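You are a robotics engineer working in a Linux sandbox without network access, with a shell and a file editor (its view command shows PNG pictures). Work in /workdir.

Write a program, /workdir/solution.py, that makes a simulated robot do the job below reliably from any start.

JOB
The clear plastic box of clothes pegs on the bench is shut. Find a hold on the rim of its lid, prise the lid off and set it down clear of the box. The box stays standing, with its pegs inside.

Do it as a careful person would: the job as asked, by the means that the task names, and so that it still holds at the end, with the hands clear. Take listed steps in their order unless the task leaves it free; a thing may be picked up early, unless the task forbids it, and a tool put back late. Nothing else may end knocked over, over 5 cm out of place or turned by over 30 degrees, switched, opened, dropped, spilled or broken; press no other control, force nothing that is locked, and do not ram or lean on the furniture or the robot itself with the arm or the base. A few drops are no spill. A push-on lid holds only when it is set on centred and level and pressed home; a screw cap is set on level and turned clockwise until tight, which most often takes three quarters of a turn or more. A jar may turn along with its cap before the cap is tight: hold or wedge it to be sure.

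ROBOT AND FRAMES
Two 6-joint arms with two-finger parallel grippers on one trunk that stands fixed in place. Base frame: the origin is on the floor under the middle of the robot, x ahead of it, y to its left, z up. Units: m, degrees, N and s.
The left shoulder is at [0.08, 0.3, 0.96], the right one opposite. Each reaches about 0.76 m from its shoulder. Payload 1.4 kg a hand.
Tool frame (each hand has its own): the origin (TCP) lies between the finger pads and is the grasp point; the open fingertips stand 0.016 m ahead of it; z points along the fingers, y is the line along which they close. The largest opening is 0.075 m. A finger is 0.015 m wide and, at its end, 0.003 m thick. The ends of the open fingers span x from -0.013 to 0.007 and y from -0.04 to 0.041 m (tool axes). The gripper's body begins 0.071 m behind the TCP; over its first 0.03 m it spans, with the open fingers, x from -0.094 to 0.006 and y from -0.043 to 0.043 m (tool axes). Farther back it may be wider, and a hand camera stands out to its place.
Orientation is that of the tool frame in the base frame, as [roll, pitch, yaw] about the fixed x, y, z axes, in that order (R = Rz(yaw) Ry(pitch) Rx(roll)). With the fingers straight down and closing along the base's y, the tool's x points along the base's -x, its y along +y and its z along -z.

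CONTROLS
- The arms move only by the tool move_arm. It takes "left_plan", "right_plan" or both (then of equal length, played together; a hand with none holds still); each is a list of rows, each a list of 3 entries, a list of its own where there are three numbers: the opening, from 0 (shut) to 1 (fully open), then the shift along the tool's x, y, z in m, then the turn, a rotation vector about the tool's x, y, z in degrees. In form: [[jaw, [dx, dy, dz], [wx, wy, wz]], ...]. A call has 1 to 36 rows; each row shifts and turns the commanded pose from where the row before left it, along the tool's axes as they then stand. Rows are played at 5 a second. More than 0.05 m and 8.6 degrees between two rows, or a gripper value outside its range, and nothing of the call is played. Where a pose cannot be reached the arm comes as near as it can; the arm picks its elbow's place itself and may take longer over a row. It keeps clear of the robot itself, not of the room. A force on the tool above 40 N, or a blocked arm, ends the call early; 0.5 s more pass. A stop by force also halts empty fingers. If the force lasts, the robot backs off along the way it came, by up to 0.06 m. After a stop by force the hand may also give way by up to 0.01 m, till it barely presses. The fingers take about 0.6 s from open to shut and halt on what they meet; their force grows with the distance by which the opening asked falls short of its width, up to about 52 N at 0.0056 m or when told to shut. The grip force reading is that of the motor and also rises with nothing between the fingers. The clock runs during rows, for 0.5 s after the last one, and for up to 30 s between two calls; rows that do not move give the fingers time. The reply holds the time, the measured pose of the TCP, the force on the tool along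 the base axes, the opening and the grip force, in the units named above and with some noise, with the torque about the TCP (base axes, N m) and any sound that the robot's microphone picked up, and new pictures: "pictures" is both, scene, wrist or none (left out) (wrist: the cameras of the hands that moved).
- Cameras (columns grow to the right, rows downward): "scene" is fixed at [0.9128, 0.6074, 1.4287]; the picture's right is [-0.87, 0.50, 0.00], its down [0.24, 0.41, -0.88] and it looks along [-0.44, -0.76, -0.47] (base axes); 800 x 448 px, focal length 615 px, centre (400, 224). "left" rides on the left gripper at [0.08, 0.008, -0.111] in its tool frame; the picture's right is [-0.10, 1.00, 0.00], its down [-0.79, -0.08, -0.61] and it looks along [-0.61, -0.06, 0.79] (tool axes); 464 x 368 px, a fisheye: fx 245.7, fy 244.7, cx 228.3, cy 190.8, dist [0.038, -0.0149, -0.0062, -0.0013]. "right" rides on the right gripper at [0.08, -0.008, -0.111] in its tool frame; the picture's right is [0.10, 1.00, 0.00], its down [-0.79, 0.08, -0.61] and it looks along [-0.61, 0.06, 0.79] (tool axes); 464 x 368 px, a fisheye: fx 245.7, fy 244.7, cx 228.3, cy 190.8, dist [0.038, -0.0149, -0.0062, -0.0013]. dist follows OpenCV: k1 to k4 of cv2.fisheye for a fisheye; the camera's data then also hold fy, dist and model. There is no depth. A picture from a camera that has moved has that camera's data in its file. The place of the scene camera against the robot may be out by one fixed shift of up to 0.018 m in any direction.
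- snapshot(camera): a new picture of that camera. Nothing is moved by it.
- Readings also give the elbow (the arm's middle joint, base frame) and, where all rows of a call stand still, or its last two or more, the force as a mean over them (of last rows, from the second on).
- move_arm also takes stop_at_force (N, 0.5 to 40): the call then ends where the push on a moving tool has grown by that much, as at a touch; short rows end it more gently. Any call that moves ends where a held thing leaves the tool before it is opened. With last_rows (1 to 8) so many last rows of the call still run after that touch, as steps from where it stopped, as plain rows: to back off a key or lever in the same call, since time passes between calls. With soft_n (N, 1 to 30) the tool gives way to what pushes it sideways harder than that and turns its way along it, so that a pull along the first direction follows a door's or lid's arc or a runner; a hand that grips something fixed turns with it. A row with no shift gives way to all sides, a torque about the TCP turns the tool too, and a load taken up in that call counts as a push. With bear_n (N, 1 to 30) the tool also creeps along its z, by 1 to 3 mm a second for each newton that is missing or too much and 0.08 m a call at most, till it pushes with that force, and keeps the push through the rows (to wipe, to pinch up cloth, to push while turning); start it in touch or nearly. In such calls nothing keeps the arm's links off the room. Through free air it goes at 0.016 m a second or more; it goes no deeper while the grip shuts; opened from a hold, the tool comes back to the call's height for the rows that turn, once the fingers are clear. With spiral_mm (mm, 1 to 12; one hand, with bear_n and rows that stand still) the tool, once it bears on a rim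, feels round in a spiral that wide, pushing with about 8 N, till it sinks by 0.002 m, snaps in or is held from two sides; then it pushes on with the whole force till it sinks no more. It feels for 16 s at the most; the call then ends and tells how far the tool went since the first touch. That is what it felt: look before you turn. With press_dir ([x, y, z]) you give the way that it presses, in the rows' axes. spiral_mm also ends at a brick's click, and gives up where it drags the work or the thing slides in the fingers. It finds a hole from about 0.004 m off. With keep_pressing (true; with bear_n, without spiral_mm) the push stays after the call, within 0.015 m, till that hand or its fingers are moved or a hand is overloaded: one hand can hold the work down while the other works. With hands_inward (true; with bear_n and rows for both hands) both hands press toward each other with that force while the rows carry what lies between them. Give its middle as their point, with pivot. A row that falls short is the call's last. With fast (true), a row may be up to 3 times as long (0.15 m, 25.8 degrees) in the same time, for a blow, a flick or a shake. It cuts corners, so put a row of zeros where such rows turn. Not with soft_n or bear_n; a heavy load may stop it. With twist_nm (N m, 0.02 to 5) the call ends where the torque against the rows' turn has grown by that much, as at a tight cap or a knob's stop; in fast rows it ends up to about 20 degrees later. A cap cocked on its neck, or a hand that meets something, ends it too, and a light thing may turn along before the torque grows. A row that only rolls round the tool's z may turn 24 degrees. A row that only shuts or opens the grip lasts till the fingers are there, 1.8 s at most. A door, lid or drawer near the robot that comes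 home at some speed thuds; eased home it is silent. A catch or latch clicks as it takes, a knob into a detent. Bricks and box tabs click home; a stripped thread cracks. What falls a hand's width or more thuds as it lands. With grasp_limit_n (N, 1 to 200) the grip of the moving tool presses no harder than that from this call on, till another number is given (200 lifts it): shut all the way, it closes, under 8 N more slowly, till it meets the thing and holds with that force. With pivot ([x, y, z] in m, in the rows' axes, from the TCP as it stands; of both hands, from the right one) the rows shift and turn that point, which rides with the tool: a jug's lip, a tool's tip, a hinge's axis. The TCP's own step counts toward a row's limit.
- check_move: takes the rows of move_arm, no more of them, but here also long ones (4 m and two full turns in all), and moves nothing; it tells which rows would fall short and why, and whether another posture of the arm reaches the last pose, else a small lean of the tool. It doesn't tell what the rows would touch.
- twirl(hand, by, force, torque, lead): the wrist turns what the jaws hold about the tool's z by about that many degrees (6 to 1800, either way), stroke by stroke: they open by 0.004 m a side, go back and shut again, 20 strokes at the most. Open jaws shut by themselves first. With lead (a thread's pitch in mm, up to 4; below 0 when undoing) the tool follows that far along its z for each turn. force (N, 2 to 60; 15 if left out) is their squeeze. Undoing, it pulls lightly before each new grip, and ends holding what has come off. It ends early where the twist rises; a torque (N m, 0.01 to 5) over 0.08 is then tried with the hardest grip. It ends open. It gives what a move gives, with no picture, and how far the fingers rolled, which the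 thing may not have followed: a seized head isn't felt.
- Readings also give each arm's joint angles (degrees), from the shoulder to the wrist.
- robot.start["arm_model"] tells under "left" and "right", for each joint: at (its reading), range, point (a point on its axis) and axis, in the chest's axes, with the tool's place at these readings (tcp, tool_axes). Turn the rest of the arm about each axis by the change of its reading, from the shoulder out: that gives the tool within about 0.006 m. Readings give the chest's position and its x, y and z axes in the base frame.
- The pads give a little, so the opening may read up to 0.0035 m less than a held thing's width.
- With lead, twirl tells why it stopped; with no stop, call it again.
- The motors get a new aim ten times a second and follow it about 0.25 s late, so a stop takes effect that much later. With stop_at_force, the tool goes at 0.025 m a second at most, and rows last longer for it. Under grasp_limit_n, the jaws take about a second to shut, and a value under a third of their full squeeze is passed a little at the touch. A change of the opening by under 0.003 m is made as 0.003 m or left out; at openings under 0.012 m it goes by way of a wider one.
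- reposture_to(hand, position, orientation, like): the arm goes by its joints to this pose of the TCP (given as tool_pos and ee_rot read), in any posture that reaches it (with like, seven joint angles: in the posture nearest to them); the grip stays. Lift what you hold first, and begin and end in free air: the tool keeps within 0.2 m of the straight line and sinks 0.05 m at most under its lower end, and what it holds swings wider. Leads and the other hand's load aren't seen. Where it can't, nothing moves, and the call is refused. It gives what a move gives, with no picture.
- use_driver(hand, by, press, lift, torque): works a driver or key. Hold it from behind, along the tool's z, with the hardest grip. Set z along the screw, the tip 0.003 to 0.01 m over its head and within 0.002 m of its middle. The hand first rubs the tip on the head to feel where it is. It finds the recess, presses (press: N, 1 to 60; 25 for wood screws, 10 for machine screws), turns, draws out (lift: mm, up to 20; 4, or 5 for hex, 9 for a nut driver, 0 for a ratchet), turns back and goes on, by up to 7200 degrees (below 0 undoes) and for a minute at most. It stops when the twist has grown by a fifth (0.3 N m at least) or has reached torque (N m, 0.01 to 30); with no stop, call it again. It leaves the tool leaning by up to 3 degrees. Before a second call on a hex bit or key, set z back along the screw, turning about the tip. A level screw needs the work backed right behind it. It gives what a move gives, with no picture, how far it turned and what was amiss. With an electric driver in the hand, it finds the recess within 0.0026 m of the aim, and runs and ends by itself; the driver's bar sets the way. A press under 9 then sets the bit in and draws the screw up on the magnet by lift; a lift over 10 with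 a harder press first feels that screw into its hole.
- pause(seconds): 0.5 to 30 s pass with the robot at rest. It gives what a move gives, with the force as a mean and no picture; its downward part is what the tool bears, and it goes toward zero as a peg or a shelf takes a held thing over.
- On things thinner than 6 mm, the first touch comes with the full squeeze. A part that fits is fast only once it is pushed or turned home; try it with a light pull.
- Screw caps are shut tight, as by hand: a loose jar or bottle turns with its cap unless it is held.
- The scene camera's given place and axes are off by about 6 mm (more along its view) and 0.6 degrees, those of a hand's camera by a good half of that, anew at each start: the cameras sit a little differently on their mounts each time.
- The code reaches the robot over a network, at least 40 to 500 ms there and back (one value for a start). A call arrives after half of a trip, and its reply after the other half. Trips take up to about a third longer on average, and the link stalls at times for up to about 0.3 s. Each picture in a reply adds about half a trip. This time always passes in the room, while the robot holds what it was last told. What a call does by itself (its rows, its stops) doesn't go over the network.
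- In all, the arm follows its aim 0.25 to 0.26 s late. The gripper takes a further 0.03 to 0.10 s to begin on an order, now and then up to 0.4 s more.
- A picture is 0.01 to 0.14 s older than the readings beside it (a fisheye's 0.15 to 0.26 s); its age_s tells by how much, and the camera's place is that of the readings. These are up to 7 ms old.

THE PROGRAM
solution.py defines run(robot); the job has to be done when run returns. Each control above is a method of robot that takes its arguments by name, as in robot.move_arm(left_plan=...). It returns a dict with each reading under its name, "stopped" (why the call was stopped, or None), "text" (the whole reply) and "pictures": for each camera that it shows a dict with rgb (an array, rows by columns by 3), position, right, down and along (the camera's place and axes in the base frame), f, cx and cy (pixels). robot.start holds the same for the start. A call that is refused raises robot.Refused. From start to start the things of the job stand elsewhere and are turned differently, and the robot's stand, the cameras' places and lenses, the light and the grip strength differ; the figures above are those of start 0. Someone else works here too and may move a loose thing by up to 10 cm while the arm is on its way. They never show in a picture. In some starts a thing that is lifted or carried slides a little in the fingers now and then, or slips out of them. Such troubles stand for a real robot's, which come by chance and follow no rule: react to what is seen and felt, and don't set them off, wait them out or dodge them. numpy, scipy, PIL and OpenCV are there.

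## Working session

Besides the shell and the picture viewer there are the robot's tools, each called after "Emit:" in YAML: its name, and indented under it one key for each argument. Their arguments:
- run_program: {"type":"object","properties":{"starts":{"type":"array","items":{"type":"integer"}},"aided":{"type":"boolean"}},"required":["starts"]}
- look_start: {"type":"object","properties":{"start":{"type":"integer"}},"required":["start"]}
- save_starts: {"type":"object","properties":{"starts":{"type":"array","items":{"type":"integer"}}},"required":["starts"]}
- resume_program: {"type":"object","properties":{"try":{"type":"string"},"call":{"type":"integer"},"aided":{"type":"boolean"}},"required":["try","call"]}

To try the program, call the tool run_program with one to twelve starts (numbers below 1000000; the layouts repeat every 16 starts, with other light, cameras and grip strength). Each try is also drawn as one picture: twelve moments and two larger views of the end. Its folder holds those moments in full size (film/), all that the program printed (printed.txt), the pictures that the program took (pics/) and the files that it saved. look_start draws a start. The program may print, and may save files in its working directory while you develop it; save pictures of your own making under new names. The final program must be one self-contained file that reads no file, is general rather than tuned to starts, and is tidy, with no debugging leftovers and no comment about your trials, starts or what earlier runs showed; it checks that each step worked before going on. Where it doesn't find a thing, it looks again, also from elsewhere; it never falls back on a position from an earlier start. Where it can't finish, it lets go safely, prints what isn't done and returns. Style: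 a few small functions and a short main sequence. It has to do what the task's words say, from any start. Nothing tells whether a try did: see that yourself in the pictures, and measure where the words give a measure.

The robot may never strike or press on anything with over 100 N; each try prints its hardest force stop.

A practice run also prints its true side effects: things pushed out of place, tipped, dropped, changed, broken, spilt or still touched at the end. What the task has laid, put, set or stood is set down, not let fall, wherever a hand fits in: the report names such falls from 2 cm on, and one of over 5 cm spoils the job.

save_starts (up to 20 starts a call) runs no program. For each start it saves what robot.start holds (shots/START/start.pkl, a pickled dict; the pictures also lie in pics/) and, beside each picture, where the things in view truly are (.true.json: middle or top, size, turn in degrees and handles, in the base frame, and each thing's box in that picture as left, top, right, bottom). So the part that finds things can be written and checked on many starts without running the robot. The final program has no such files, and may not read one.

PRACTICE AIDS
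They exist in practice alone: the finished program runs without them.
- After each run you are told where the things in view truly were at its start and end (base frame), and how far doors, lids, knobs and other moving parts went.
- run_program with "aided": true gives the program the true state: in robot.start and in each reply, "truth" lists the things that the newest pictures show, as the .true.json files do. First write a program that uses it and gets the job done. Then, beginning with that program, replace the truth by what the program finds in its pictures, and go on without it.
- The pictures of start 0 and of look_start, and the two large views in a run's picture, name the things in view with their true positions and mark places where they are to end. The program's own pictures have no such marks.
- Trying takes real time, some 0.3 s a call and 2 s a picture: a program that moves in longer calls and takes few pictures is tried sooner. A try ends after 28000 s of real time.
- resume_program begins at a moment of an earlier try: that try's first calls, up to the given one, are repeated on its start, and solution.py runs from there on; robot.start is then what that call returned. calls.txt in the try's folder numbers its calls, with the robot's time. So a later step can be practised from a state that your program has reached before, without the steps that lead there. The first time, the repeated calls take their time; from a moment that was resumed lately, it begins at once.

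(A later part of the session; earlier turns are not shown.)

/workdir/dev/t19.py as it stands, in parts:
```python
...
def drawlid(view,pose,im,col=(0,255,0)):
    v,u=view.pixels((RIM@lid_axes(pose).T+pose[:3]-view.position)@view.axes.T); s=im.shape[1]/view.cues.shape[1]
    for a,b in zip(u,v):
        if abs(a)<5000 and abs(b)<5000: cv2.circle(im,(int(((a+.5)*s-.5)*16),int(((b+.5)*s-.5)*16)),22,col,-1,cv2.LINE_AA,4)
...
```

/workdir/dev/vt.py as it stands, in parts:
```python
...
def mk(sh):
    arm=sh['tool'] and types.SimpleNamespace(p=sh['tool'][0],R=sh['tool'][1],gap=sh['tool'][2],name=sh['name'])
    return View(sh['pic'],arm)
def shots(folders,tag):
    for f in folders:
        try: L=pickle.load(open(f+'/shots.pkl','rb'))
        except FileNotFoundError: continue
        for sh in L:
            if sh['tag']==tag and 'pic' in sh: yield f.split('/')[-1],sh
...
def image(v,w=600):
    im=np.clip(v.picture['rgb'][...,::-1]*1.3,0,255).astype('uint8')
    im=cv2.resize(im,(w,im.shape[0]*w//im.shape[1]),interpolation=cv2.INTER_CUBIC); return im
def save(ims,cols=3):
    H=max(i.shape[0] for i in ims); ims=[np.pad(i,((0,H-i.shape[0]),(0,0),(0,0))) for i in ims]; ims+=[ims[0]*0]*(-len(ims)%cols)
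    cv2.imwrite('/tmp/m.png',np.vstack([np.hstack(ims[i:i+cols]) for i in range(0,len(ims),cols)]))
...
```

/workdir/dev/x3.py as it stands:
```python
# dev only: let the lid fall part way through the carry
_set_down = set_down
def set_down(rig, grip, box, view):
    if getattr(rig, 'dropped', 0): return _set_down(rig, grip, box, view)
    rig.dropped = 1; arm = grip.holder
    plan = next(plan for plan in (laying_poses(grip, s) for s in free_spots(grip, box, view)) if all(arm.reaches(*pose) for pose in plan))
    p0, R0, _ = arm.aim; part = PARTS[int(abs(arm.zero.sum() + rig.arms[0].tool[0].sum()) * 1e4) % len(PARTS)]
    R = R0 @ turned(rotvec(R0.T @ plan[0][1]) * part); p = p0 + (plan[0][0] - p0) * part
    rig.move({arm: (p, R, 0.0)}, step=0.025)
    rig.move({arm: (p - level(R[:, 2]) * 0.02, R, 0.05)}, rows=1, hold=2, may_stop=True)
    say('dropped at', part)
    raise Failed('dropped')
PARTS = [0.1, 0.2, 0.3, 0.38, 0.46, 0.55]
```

Emit:
run_program:
  starts: [2,4,9,13,17,22]
  aided: true

```text
start 2: the program ran to its end; ended at 211 s after 118 calls; force stops 0; side effects: none; picture: runs/033_start2/film.png
truly, at the start (base frame, m): storage box middle [0.59, 0.149, 0.897], turned 104.0 degrees; clothes peg middle [0.537, 0.188, 0.844], turned -171.0 degrees; peg jaw middle [0.533, 0.181, 0.844], turned to -0.0 degrees (shut 0.0, open 14.0); clothes peg middle [0.536, 0.163, 0.844], turned -169.0 degrees; peg jaw middle [0.533, 0.157, 0.844], turned to -0.0 degrees (shut 0.0, open 14.0); clothes peg middle [0.545, 0.14, 0.844], turned -167.0 degrees; peg jaw middle [0.542, 0.134, 0.844], turned to -0.0 degrees (shut 0.0, open 14.0); clothes peg middle [0.554, 0.118, 0.844], turned -165.0 degrees; clothes peg middle [0.623, 0.209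, 0.844], turned -169.0 degrees; peg jaw middle [0.551, 0.111, 0.844], turned to -0.0 degrees (shut 0.0, open 14.0); peg jaw middle [0.619, 0.203, 0.844], turned to -0.0 degrees (shut 0.0, open 14.0); storage box lid middle [0.59, 0.149, 0.96], turned 104.0 degrees; clothes peg middle [0.553, 0.093, 0.844], turned -163.0 degrees; clothes peg middle [0.632, 0.186, 0.844], turned -167.0 degrees; peg jaw middle [0.628, 0.18, 0.844], turned to -0.0 degrees (shut 0.0, open 14.0); peg jaw middle [0.551, 0.086, 0.844], turned to -0.0 degrees (shut 0.0, open 14.0)
truly, at the end (base frame, m): storage box middle [0.589, 0.133, 0.897], turned 100.0 degrees; storage box lid middle [0.549, 0.242, 0.916], turned 101.0 degrees; clothes peg middle [0.538, 0.175, 0.844], turned -175.0 degrees; peg jaw middle [0.534, 0.17, 0.844], turned to -0.0 degrees (shut 0.0, open 14.0); clothes peg middle [0.536, 0.15, 0.844], turned -173.0 degrees; peg jaw middle [0.532, 0.144, 0.844], turned to -0.0 degrees (shut 0.0, open 14.0); clothes peg middle [0.544, 0.127, 0.844], turned -171.0 degrees; peg jaw middle [0.54, 0.121, 0.844], turned to -0.0 degrees (shut 0.0, open 14.0); clothes peg middle [0.627, 0.191, 0.844], turned -173.0 degrees; clothes peg middle [0.551, 0.104, 0.844], turned -169.0 degrees; peg jaw middle [0.623, 0.185, 0.844], turned to -0.0 degrees (shut 0.0, open 14.0); peg jaw middle [0.547, 0.098, 0.844], turned to -0.0 degrees (shut 0.0, open 14.0); clothes peg middle [0.634, 0.167, 0.844], turned -171.0 degrees; clothes peg middle [0.549, 0.079, 0.844], turned -167.0 degrees; peg jaw middle [0.63, 0.161, 0.844], turned to -0.0 degrees (shut 0.0, open 14.0); peg jaw middle [0.545, 0.073, 0.844], turned to -0.0 degrees (shut 0.0, open 14.0)
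truly, parts that move: peg jaw turns from 0 (shut) to 14 (open) degrees: -0 at the start, -0 to -0 on the way, -0 at the end; peg jaw turns from 0 (shut) to 14 (open) degrees: -0 at the start, -0 to -0 on the way, -0 at the end; peg jaw turns from 0 (shut) to 14 (open) degrees: -0 at the start, -0 to -0 on the way, -0 at the end; peg jaw turns from 0 (shut) to 14 (open) degrees: -0 at the start, -0 to -0 on the way, -0 at the end; peg jaw turns from 0 (shut) to 14 (open) degrees: -0 at the start, -0 to -0 on the way, -0 at the end; peg jaw turns from 0 (shut) to 14 (open) degrees: -0 at the start, -0 to -0 on the way, -0 at the end; peg jaw turns from 0 (shut) to 14 (open) degrees: -0 at the start, -0 to -0 on the way, -0 at the end; peg jaw turns from 0 (shut) to 14 (open) degrees: -0 at the start, -0 to -0 on the way, -0 at the end
Letting go: dropped.
Letting go: the lid is not where it was.
Letting go: the lid is not where it was.
Letting go: the lid is not where it was.
Letting go: the lid is not where it was.
Letting go: the lid is not where it was.
Not done: the lid is not seen lying clear of the box.

start 4: the program ran to its end; ended at 101 s after 62 calls; force stops 0; side effects: none; picture: runs/033_start4/film.png
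truly, at the start (base frame, m): storage box middle [0.586, -0.089, 0.897], turned 112.0 degrees; peg jaw middle [0.556, -0.157, 0.844], turned to -0.0 degrees (shut 0.0, open 14.0); clothes peg middle [0.558, -0.15, 0.844], turned -155.0 degrees; peg jaw middle [0.552, -0.132, 0.844], turned to -0.0 degrees (shut 0.0, open 14.0); clothes peg middle [0.554, -0.125, 0.844], turned -157.0 degrees; peg jaw middle [0.54, -0.111, 0.844], turned to -0.0 degrees (shut 0.0, open 14.0); clothes peg middle [0.543, -0.104, 0.844], turned -159.0 degrees; peg jaw middle [0.528, -0.09, 0.844], turned to -0.0 degrees (shut 0.0, open 14.0); clothes peg middle [0.531, -0.083, 0.844], turned -161.0 degrees; peg jaw middle [0.525, -0.065, 0.844], turned to -0.0 degrees (shut 0.0, open 14.0); clothes peg middle [0.528, -0.058, 0.844], turned -163.0 degrees; storage box lid middle [0.586, -0.089, 0.96], turned 112.0 degrees; peg jaw middle [0.646, -0.12, 0.844], turned to -0.0 degrees (shut 0.0, open 14.0); clothes peg middle [0.649, -0.113, 0.844], turned -161.0 degrees; peg jaw middle [0.635, -0.099, 0.844], turned to -0.0 degrees (shut 0.0, open 14.0); clothes peg middle [0.637, -0.092, 0.844], turned -154.0 degrees
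truly, at the end (base frame, m): storage box middle [0.584, -0.092, 0.897], turned 105.0 degrees; peg jaw middle [0.545, -0.155, 0.844], turned to -0.0 degrees (shut 0.0, open 14.0); clothes peg middle [0.548, -0.149, 0.844], turned -162.0 degrees; storage box lid middle [0.627, -0.393, 0.842], turned 92.0 degrees; peg jaw middle [0.545, -0.13, 0.844], turned to -0.0 degrees (shut 0.0, open 14.0); clothes peg middle [0.548, -0.124, 0.844], turned -164.0 degrees; peg jaw middle [0.536, -0.107, 0.844], turned to -0.0 degrees (shut 0.0, open 14.0); clothes peg middle [0.539, -0.101, 0.844], turned -166.0 degrees; peg jaw middle [0.526, -0.085, 0.844], turned to -0.0 degrees (shut 0.0, open 14.0); clothes peg middle [0.53, -0.078, 0.844], turned -168.0 degrees; peg jaw middle [0.526, -0.059, 0.844], turned to -0.0 degrees (shut 0.0, open 14.0); clothes peg middle [0.529, -0.053, 0.844], turned -170.0 degrees; peg jaw middle [0.641, -0.13, 0.844], turned to -0.0 degrees (shut 0.0, open 14.0); clothes peg middle [0.644, -0.124, 0.844], turned -168.0 degrees; peg jaw middle [0.632, -0.108, 0.844], turned to -0.0 degrees (shut 0.0, open 14.0); clothes peg middle [0.635, -0.101, 0.844], turned -162.0 degrees
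truly, parts that move: peg jaw turns from 0 (shut) to 14 (open) degrees: -0 at the start, -0 to -0 on the way, -0 at the end; peg jaw turns from 0 (shut) to 14 (open) degrees: -0 at the start, -0 to -0 on the way, -0 at the end; peg jaw turns from 0 (shut) to 14 (open) degrees: -0 at the start, -0 to -0 on the way, -0 at the end; peg jaw turns from 0 (shut) to 14 (open) degrees: -0 at the start, -0 to -0 on the way, -0 at the end; peg jaw turns from 0 (shut) to 14 (open) degrees: -0 at the start, -0 to -0 on the way, -0 at the end; peg jaw turns from 0 (shut) to 14 (open) degrees: -0 at the start, -0 to -0 on the way, -0 at the end; peg jaw turns from 0 (shut) to 14 (open) degrees: -0 at the start, -0 to -0 on the way, -0 at the end; peg jaw turns from 0 (shut) to 14 (open) degrees: -0 at the start, -0 to -0 on the way, -0 at the end
Letting go: dropped.
Done: the lid lies on the bench, clear of the box.

start 9: the program ran to its end; ended at 105 s after 62 calls; force stops 0; side effects: none; picture: runs/033_start9/film.png
truly, at the start (base frame, m): storage box middle [0.583, 0.19, 0.897], turned -33.0 degrees; peg jaw middle [0.516, 0.181, 0.844], turned to -0.0 degrees (shut 0.0, open 14.0); clothes peg middle [0.517, 0.174, 0.844], turned 53.0 degrees; peg jaw middle [0.569, 0.263, 0.844], turned to -0.0 degrees (shut 0.0, open 14.0); clothes peg middle [0.572, 0.256, 0.844], turned 60.0 degrees; peg jaw middle [0.537, 0.17, 0.844], turned to -0.0 degrees (shut 0.0, open 14.0); clothes peg middle [0.539, 0.164, 0.844], turned 60.0 degrees; peg jaw middle [0.586, 0.245, 0.844], turned to -0.0 degrees (shut 0.0, open 14.0); clothes peg middle [0.588, 0.238, 0.844], turned 58.0 degrees; peg jaw middle [0.559, 0.16, 0.844], turned to -0.0 degrees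 (shut 0.0, open 14.0); clothes peg middle [0.561, 0.153, 0.844], turned 58.0 degrees; peg jaw middle [0.608, 0.234, 0.844], turned to -0.0 degrees (shut 0.0, open 14.0); storage box lid middle [0.583, 0.19, 0.96], turned -33.0 degrees; clothes peg middle [0.61, 0.227, 0.844], turned 56.0 degrees; peg jaw middle [0.576, 0.142, 0.844], turned to -0.0 degrees (shut 0.0, open 14.0); peg jaw middle [0.63, 0.223, 0.844], turned to -0.0 degrees (shut 0.0, open 14.0)
truly, at the end (base frame, m): storage box middle [0.59, 0.179, 0.897], turned -45.0 degrees; peg jaw middle [0.522, 0.184, 0.844], turned to -0.0 degrees (shut 0.0, open 14.0); clothes peg middle [0.522, 0.177, 0.844], turned 42.0 degrees; peg jaw middle [0.591, 0.253, 0.844], turned to -0.0 degrees (shut 0.0, open 14.0); clothes peg middle [0.592, 0.246, 0.844], turned 48.0 degrees; peg jaw middle [0.541, 0.169, 0.844], turned to -0.0 degrees (shut 0.0, open 14.0); clothes peg middle [0.542, 0.162, 0.844], turned 49.0 degrees; peg jaw middle [0.605, 0.232, 0.844], turned to -0.0 degrees (shut 0.0, open 14.0); clothes peg middle [0.605, 0.225, 0.844], turned 46.0 degrees; peg jaw middle [0.56, 0.154, 0.844], turned to -0.0 degrees (shut 0.0, open 14.0); clothes peg middle [0.561, 0.147, 0.844], turned 47.0 degrees; peg jaw middle [0.624, 0.217, 0.844], turned to -0.0 degrees (shut 0.0, open 14.0); clothes peg middle [0.624, 0.21, 0.844], turned 44.0 degrees; peg jaw middle [0.573, 0.132, 0.844], turned to -0.0 degrees (shut 0.0, open 14.0); clothes peg middle [0.574, 0.125, 0.844], turned 45.0 degrees; peg jaw middle [0.643, 0.202, 0.844], turned to -0.0 degrees (shut 0.0, open 14.0)
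truly, parts that move: peg jaw turns from 0 (shut) to 14 (open) degrees: -0 at the start, -0 to -0 on the way, -0 at the end; peg jaw turns from 0 (shut) to 14 (open) degrees: -0 at the start, -0 to -0 on the way, -0 at the end; peg jaw turns from 0 (shut) to 14 (open) degrees: -0 at the start, -0 to -0 on the way, -0 at the end; peg jaw turns from 0 (shut) to 14 (open) degrees: -0 at the start, -0 to -0 on the way, -0 at the end; peg jaw turns from 0 (shut) to 14 (open) degrees: -0 at the start, -0 to -0 on the way, -0 at the end; peg jaw turns from 0 (shut) to 14 (open) degrees: -0 at the start, -0 to -0 on the way, -0 at the end; peg jaw turns from 0 (shut) to 14 (open) degrees: -0 at the start, -0 to -0 on the way, -0 at the end; peg jaw turns from 0 (shut) to 14 (open) degrees: -0 at the start, -0 to -0 on the way, -0 at the end
Letting go: dropped.
Done: the lid lies on the bench, clear of the box.

start 13: the program ran to its end; ended at 96 s after 60 calls; force stops 0; side effects: none; picture: runs/033_start13/film.png
truly, at the start (base frame, m): storage box middle [0.597, 0.148, 0.897], turned 178.0 degrees; clothes peg middle [0.549, 0.196, 0.844], turned -95.0 degrees; peg jaw middle [0.554, 0.191, 0.844], turned to -0.0 degrees (shut 0.0, open 14.0); clothes peg middle [0.573, 0.198, 0.844], turned -93.0 degrees; peg jaw middle [0.578, 0.193, 0.844], turned to -0.0 degrees (shut 0.0, open 14.0); clothes peg middle [0.597, 0.191, 0.844], turned -91.0 degrees; peg jaw middle [0.602, 0.187, 0.844], turned to -0.0 degrees (shut 0.0, open 14.0); clothes peg middle [0.545, 0.108, 0.844], turned -97.0 degrees; clothes peg middle [0.621, 0.193, 0.844], turned -89.0 degrees; peg jaw middle [0.55, 0.102, 0.844], turned to -0.0 degrees (shut 0.0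, open 14.0); peg jaw middle [0.627, 0.189, 0.844], turned to -0.0 degrees (shut 0.0, open 14.0); storage box lid middle [0.597, 0.148, 0.96], turned 178.0 degrees; clothes peg middle [0.569, 0.1, 0.844], turned -95.0 degrees; clothes peg middle [0.645, 0.195, 0.844], turned -96.0 degrees; peg jaw middle [0.574, 0.095, 0.844], turned to -0.0 degrees (shut 0.0, open 14.0); peg jaw middle [0.65, 0.19, 0.844], turned to -0.0 degrees (shut 0.0, open 14.0)
truly, at the end (base frame, m): storage box middle [0.595, 0.142, 0.897], turned -177.0 degrees; clothes peg middle [0.542, 0.186, 0.844], turned -91.0 degrees; peg jaw middle [0.547, 0.181, 0.844], turned to -0.0 degrees (shut 0.0, open 14.0); clothes peg middle [0.566, 0.19, 0.844], turned -88.0 degrees; peg jaw middle [0.572, 0.185, 0.844], turned to -0.0 degrees (shut 0.0, open 14.0); clothes peg middle [0.591, 0.185, 0.844], turned -86.0 degrees; peg jaw middle [0.597, 0.18, 0.844], turned to -0.0 degrees (shut 0.0, open 14.0); clothes peg middle [0.615, 0.189, 0.844], turned -84.0 degrees; peg jaw middle [0.621, 0.185, 0.844], turned to -0.0 degrees (shut 0.0, open 14.0); storage box lid middle [0.624, -0.198, 0.842], turned -180.0 degrees; clothes peg middle [0.545, 0.097, 0.844], turned -93.0 degrees; clothes peg middle [0.639, 0.193, 0.844], turned -91.0 degrees; peg jaw middle [0.551, 0.092, 0.844], turned to -0.0 degrees (shut 0.0, open 14.0); peg jaw middle [0.644, 0.188, 0.844], turned to -0.0 degrees (shut 0.0, open 14.0); clothes peg middle [0.57, 0.091, 0.844], turned -90.0 degrees; peg jaw middle [0.575, 0.087, 0.844], turned to -0.0 degrees (shut 0.0, open 14.0)
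truly, parts that move: peg jaw turns from 0 (shut) to 14 (open) degrees: -0 at the start, -0 to -0 on the way, -0 at the end; peg jaw turns from 0 (shut) to 14 (open) degrees: -0 at the start, -0 to -0 on the way, -0 at the end; peg jaw turns from 0 (shut) to 14 (open) degrees: -0 at the start, -0 to -0 on the way, -0 at the end; peg jaw turns from 0 (shut) to 14 (open) degrees: -0 at the start, -0 to -0 on the way, -0 at the end; peg jaw turns from 0 (shut) to 14 (open) degrees: -0 at the start, -0 to -0 on the way, -0 at the end; peg jaw turns from 0 (shut) to 14 (open) degrees: -0 at the start, -0 to -0 on the way, -0 at the end; peg jaw turns from 0 (shut) to 14 (open) degrees: -0 at the start, -0 to -0 on the way, -0 at the end; peg jaw turns from 0 (shut) to 14 (open) degrees: -0 at the start, -0 to -0 on the way, -0 at the end
Letting go: dropped.
Done: the lid lies on the bench, clear of the box.

start 17: the program ran to its end; ended at 139 s after 81 calls; force stops 0; side effects: none; picture: runs/033_start17/film.png
truly, at the start (base frame, m): storage box middle [0.616, 0.006, 0.897], turned -15.0 degrees; peg jaw middle [0.58, 0.071, 0.844], turned to -0.0 degrees (shut 0.0, open 14.0); clothes peg middle [0.585, 0.065, 0.844], turned 78.0 degrees; peg jaw middle [0.602, 0.059, 0.844], turned to -0.0 degrees (shut 0.0, open 14.0); peg jaw middle [0.555, -0.023, 0.844], turned to -0.0 degrees (shut 0.0, open 14.0); clothes peg middle [0.558, -0.029, 0.844], turned 72.0 degrees; clothes peg middle [0.606, 0.053, 0.844], turned 76.0 degrees; peg jaw middle [0.578, -0.027, 0.844], turned to -0.0 degrees (shut 0.0, open 14.0); clothes peg middle [0.583, -0.033, 0.844], turned 78.0 degrees; peg jaw middle [0.626, 0.055, 0.844], turned to -0.0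 degrees (shut 0.0, open 14.0); peg jaw middle [0.602, -0.03, 0.844], turned to -0.0 degrees (shut 0.0, open 14.0); clothes peg middle [0.63, 0.05, 0.844], turned 74.0 degrees; clothes peg middle [0.607, -0.036, 0.844], turned 76.0 degrees; peg jaw middle [0.624, -0.042, 0.844], turned to -0.0 degrees (shut 0.0, open 14.0); clothes peg middle [0.628, -0.048, 0.844], turned 74.0 degrees; peg jaw middle [0.65, 0.052, 0.844], turned to -0.0 degrees (shut 0.0, open 14.0)
truly, at the end (base frame, m): storage box middle [0.618, 0.007, 0.897], turned -11.0 degrees; storage box lid middle [0.645, -0.385, 0.842], turned -91.0 degrees; peg jaw middle [0.578, 0.07, 0.844], turned to -0.0 degrees (shut 0.0, open 14.0); clothes peg middle [0.583, 0.065, 0.844], turned 82.0 degrees; peg jaw middle [0.601, 0.059, 0.844], turned to -0.0 degrees (shut 0.0, open 14.0); clothes peg middle [0.605, 0.054, 0.844], turned 80.0 degrees; peg jaw middle [0.559, -0.027, 0.844], turned to -0.0 degrees (shut 0.0, open 14.0); clothes peg middle [0.563, -0.033, 0.844], turned 75.0 degrees; peg jaw middle [0.583, -0.029, 0.844], turned to -0.0 degrees (shut 0.0, open 14.0); peg jaw middle [0.625, 0.058, 0.844], turned to -0.0 degrees (shut 0.0, open 14.0); clothes peg middle [0.588, -0.035, 0.844], turned 83.0 degrees
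truly, parts that move: peg jaw turns from 0 (shut) to 14 (open) degrees: -0 at the start, -0 to -0 on the way, -0 at the end; peg jaw turns from 0 (shut) to 14 (open) degrees: -0 at the start, -0 to -0 on the way, -0 at the end; peg jaw turns from 0 (shut) to 14 (open) degrees: -0 at the start, -0 to -0 on the way, -0 at the end; peg jaw turns from 0 (shut) to 14 (open) degrees: -0 at the start, -0 to -0 on the way, -0 at the end; peg jaw turns from 0 (shut) to 14 (open) degrees: -0 at the start, -0 to -0 on the way, -0 at the end; peg jaw turns from 0 (shut) to 14 (open) degrees: -0 at the start, -0 to -0 on the way, -0 at the end; peg jaw turns from 0 (shut) to 14 (open) degrees: -0 at the start, -0 to -0 on the way, -0 at the end; peg jaw turns from 0 (shut) to 14 (open) degrees: -0 at the start, -0 to -0 on the way, -0 at the end
Letting go: dropped.
Letting go: the lid is not where it was.
Letting go: the lid is not where it was.
Done: the lid lies on the bench, clear of the box.

start 22: the program ran to its end; ended at 98 s after 61 calls; force stops 0; side effects: none; picture: runs/033_start22/film.png
truly, at the start (base frame, m): storage box middle [0.601, -0.016, 0.897], turned -70.0 degrees; clothes peg middle [0.575, -0.079, 0.844], turned 18.0 degrees; peg jaw middle [0.578, -0.073, 0.844], turned to -0.0 degrees (shut 0.0, open 14.0); clothes peg middle [0.564, -0.057, 0.844], turned 20.0 degrees; peg jaw middle [0.566, -0.051, 0.844], turned to -0.0 degrees (shut 0.0, open 14.0); peg jaw middle [0.542, 0.017, 0.844], turned to -0.0 degrees (shut 0.0, open 14.0); clothes peg middle [0.561, -0.033, 0.844], turned 22.0 degrees; clothes peg middle [0.539, 0.01, 0.844], turned 17.0 degrees; peg jaw middle [0.563, -0.026, 0.844], turned to -0.0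 degrees (shut 0.0, open 14.0); clothes peg middle [0.55, -0.011, 0.844], turned 24.0 degrees; peg jaw middle [0.552, -0.004, 0.844], turned to -0.0 degrees (shut 0.0, open 14.0); peg jaw middle [0.633, 0.051, 0.844], turned to -0.0 degrees (shut 0.0, open 14.0); clothes peg middle [0.631, 0.044, 0.844], turned 23.0 degrees; storage box lid middle [0.601, -0.016, 0.96], turned -70.0 degrees; peg jaw middle [0.636, 0.026, 0.844], turned to -0.0 degrees (shut 0.0, open 14.0); clothes peg middle [0.634, 0.019, 0.844], turned 21.0 degrees
truly, at the end (base frame, m): storage box middle [0.603, -0.021, 0.897], turned -76.0 degrees; storage box lid middle [0.601, 0.311, 0.842], turned 6.0 degrees; clothes peg middle [0.57, -0.082, 0.844], turned 12.0 degrees; peg jaw middle [0.574, -0.076, 0.844], turned to -0.0 degrees (shut 0.0, open 14.0); clothes peg middle [0.561, -0.058, 0.844], turned 14.0 degrees; peg jaw middle [0.565, -0.052, 0.844], turned to -0.0 degrees (shut 0.0, open 14.0); peg jaw middle [0.547, 0.018, 0.844], turned to -0.0 degrees (shut 0.0, open 14.0); clothes peg middle [0.562, -0.034, 0.844], turned 16.0 degrees
truly, parts that move: peg jaw turns from 0 (shut) to 14 (open) degrees: -0 at the start, -0 to -0 on the way, -0 at the end; peg jaw turns from 0 (shut) to 14 (open) degrees: -0 at the start, -0 to -0 on the way, -0 at the end; peg jaw turns from 0 (shut) to 14 (open) degrees: -0 at the start, -0 to -0 on the way, -0 at the end; peg jaw turns from 0 (shut) to 14 (open) degrees: -0 at the start, -0 to -0 on the way, -0 at the end; peg jaw turns from 0 (shut) to 14 (open) degrees: -0 at the start, -0 to -0 on the way, -0 at the end; peg jaw turns from 0 (shut) to 14 (open) degrees: -0 at the start, -0 to -0 on the way, -0 at the end; peg jaw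 turns from 0 (shut) to 14 (open) degrees: -0 at the start, -0 to -0 on the way, -0 at the end; peg jaw turns from 0 (shut) to 14 (open) degrees: -0 at the start, -0 to -0 on the way, -0 at the end
Letting go: dropped.
Done: the lid lies on the bench, clear of the box.
```

```bash
cd /workdir; for d in runs/033_*; do echo $d; sed -n '/dropped at/,$p' $d/say.txt | grep -v FAILED | awk '/^look/{print $1,$2,$3,$4,$5,$6,$7,$8,$9,$10,$11,$12,$13;next}1' | head -12 | cut -c1-150; done
cat > dev/t26.py <<'E'
from t19 import *
ims=[]; last=None
for f,sh in shots(sorted(glob.glob('runs/'+sys.argv[1]+'_*')),'near'):
    if f==last and '17' not in f: continue
    last=f; v=mk(sh); im=image(v,464); drawlid(v,sh['lid'],im,(0,0,255)); drawlid(v,sh['seen'],im); cv2.putText(im,f,(5,15),0,.5,(0,255,255),1); ims.append(im)
save(ims[:8],4)
E
python3 dev/t26.py 033
```

```text
runs/033_start13
dropped at 0.3
look box [595, 141, 897] -177 t0 scene s0.85 e[2. 7.] -0.5 tilt[-0.3
lid [587. -27. 913.] yaw 3 t40 s0.71 clear 0.007
near right s0.84 [584. -20. 922.] yaw 0 t41 shift [-3.  7.  8.] [ 1. -1. -3.] head 0 dip -1
retaken gap 12.5 off [-1. -0.  3.] box [595, 141, 897] -177 t0 lid [586, -26, 917] 179 t40 
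raised gap 12.5 off [  0.  -3. -14.] box [595, 142, 897] -177 t0 lid [587, -31, 1025] 180 t3 
low gap 12.5 off [-3.  0.  3.] box [595, 142, 897] -177 t0 lid [629, -197, 864] 180 t14 
look box [595, 142, 897] -177 t0 lid [624, -198, 842] -180 t0
lid [ 622. -207.  834.] yaw 179 t2 s0.66 clear 0.111
runs/033_start17
dropped at 0.38
look box [619, 6, 897] -11 t0 scene s0.68 e[-8. 16.] 0.9 tilt[-0.2
lid [ 729. -110.  911.] yaw 148 t47 s0.50 clear 0.001
near right s0.74 [806. -68. 859.] yaw 148 t41 shift [ 77.  42. -52.] [-1. -6. -1.] head 31 dip 15
look box [619, 6, 897] -11 t0 scene s0.68 e[-8. 15.] 0.8 tilt[-0.1
lid [711. -99. 931.] yaw 58 t47 s0.47 clear 0.001
near right s0.69 [785. -74. 872.] yaw 54 t46 shift [ 74.  25. -59.] [ 6. -6. -1.] head 33 dip 9
look box [619, 6, 897] -11 t0 scene s0.68 e[-7. 15.] 0.7 tilt[-0.1
lid [ 710. -103.  930.] yaw 56 t47 s0.48 clear 0.001
near right s0.61 [ 735. -102.  913.] yaw 59 t44 shift [ 25.   1. -17.] [ 2. -6.  6.] head 37 dip 8
retaken gap 10.6 off [ 3. -4.  8.] box [619, 6, 897] -11 t0 lid [742, -124, 908] -37 t43 
raised gap 10.9 off [  1.   1. -24.] box [618, 7, 897] -11 t0 lid [746, -137, 979] -45 t9 
runs/033_start2
dropped at 0.3
look box [589, 133, 897] 100 t0 lid [549, 242, 916] 101 t57
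look box [589, 133, 897] 100 t0 lid [549, 242, 916] 101 t57
lid [555. 274. 902.] yaw 108 t51 s0.76 clear 0.006
near left s0.85 [629. 199. 941.] yaw 123 t56 shift [ 73. -76.  39.] [-5. -1.  8.] head 22 dip 7
look box [589, 133, 897] 100 t0 lid [549, 242, 916] 101 t57
look box [589, 133, 897] 100 t0 lid [549, 242, 916] 101 t57
lid [556. 275. 903.] yaw 110 t53 s0.68 clear 0.004
near left s0.87 [632. 203. 940.] yaw 121 t57 shift [ 76. -72.  37.] [-5.  1.  5.] head 21 dip 7
look box [589, 133, 897] 100 t0 lid [549, 242, 916] 101 t57
look box [589, 133, 897] 100 t0 lid [549, 242, 916] 101 t57
lid [560. 272. 896.] yaw 108 t51 s0.73 clear 0.002
runs/033_start22
dropped at 0.2
look box [603, -21, 897] -76 t0 lid [607, 43, 963] -58 t5
lid [623.  54. 962.] yaw 126 t2 s0.60 clear 0.001
near left s0.64 [632.  45. 949.] yaw 116 t10 shift [  9.  -9. -13.] [ -6.   5. -11.] head -64 dip -6
retaken gap 12.8 off [-0. -1.  9.] box [603, -21, 897] -76 t0 lid [607, 42, 965] -58 t10 
raised gap 12.2 off [ -2.  -3. -17.] box [603, -21, 897] -76 t0 lid [607, 39, 1008] -59 t3 
low gap 12.2 off [ 5. -2. 14.] box [603, -21, 897] -76 t0 lid [610, 310, 866] 6 t12 
look box [603, -21, 897] -76 t0 lid [601, 311, 842] 6 t0
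lid [599. 319. 840.] yaw 9 t1 s0.72 clear 0.107
runs/033_start4
dropped at 0.3
look box [585, -90, 897] 105 t0 lid [529, 30, 909] 107 t50
lid [533.  36. 910.] yaw 110 t49 s0.44 clear 0.000
near right s0.82 [540.  35. 917.] yaw 106 t50 shift [ 7. -1.  7.] [-2. -1. -2.] head 38 dip 21
retaken gap 11.5 off [-2.  0.  1.] box [584, -91, 897] 105 t0 lid [531, 29, 910] 107 t50 
raised gap 11.3 off [ -1.  -2. -20.] box [584, -92, 897] 105 t0 lid [531, 31, 1004] 107 t9 
low gap 11.3 off [ 2. -3. 15.] box [584, -92, 897] 105 t0 lid [639, -385, 878] 91 t15 
look box [584, -92, 897] 105 t0 lid [627, -393, 842] 92 t0
lid [ 649. -384.  833.] yaw 97 t2 s0.75 clear 0.103
runs/033_start9
dropped at 0.55
look box [590, 179, 897] -45 t0 lid [593, 387, 906] -2 t33
lid [595. 405. 901.] yaw 0 t33 s0.62 clear 0.000
near left s0.80 [609. 395. 888.] yaw 173 t40 shift [ 14. -10. -12.] [ -7.  -2. -11.] head 16 dip 12
retaken gap 11.2 off [ 3.  5. 14.] box [590, 179, 897] -45 t0 lid [598, 387, 909] -1 t35 
raised gap 11.2 off [ -1.   1. -13.] box [590, 179, 897] -45 t0 lid [592, 389, 1004] 2 t8 
low gap 11.2 off [ 3.  1. 18.] box [590, 179, 897] -45 t0 lid [618, 549, 866] 11 t15 
look box [590, 179, 897] -45 t0 lid [602, 541, 842] 13 t0
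lid [599. 554. 843.] yaw 11 t3 s0.44 clear 0.096
```

View /tmp/m.png

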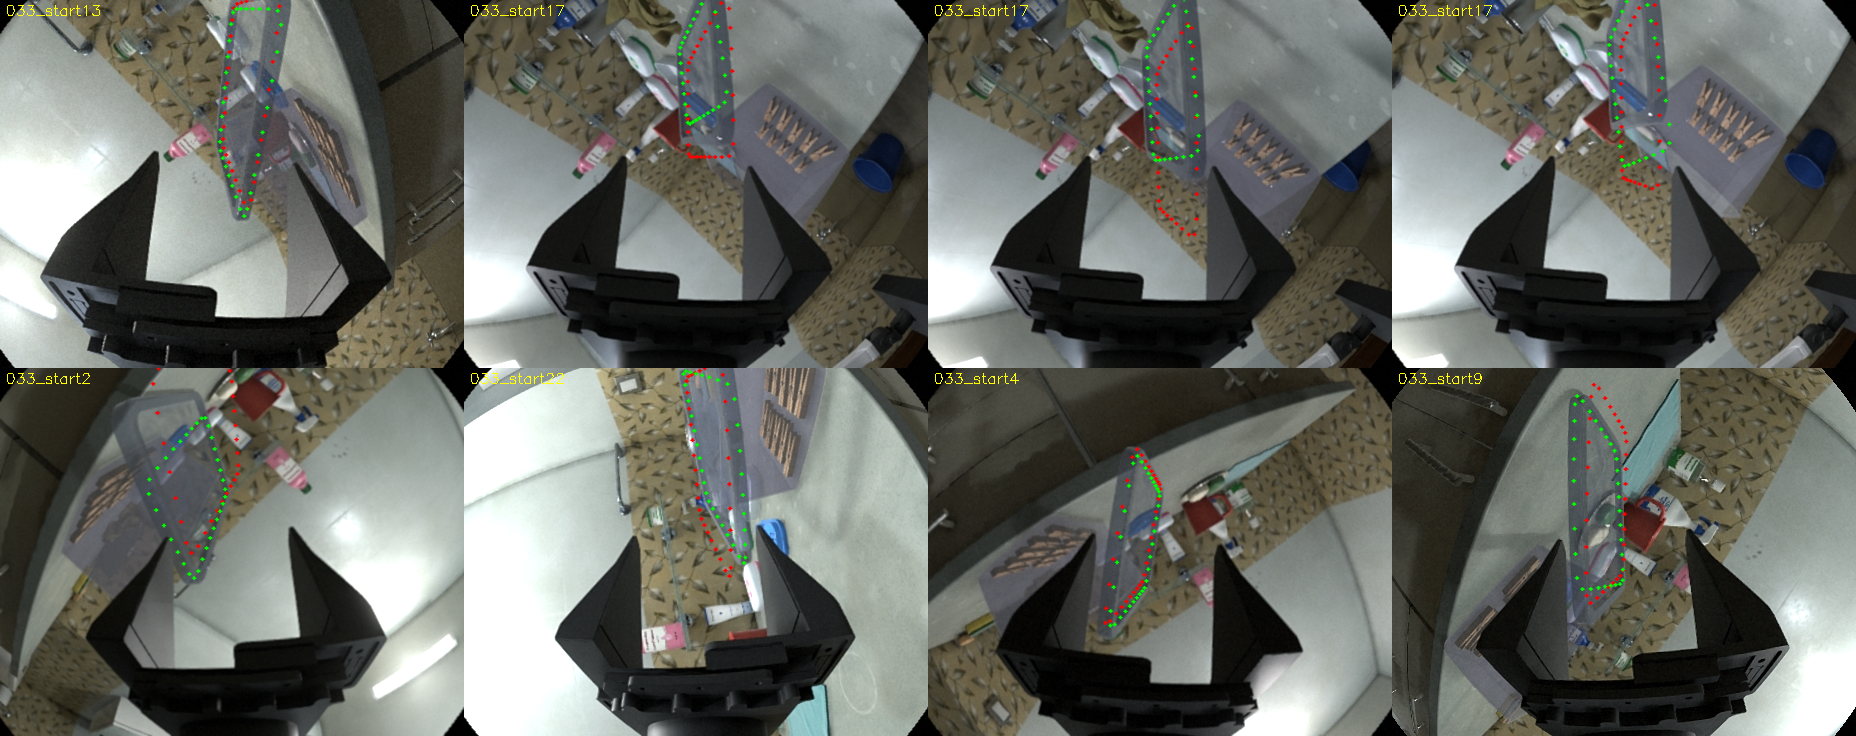

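```bash
cd /workdir && wc -l dev/main.py dev/aid.py dev/x3.py && cat dev/build.sh
```

```text
  842 dev/main.py
   44 dev/aid.py
   13 dev/x3.py
  899 total
#!/bin/bash
# dev build: core + aid, keeping the last reply for traces
cd /workdir/dev; cat "$@" | sed 's/^        self.popped |= /        self.last = reply\n&/' > /workdir/solution.py
```

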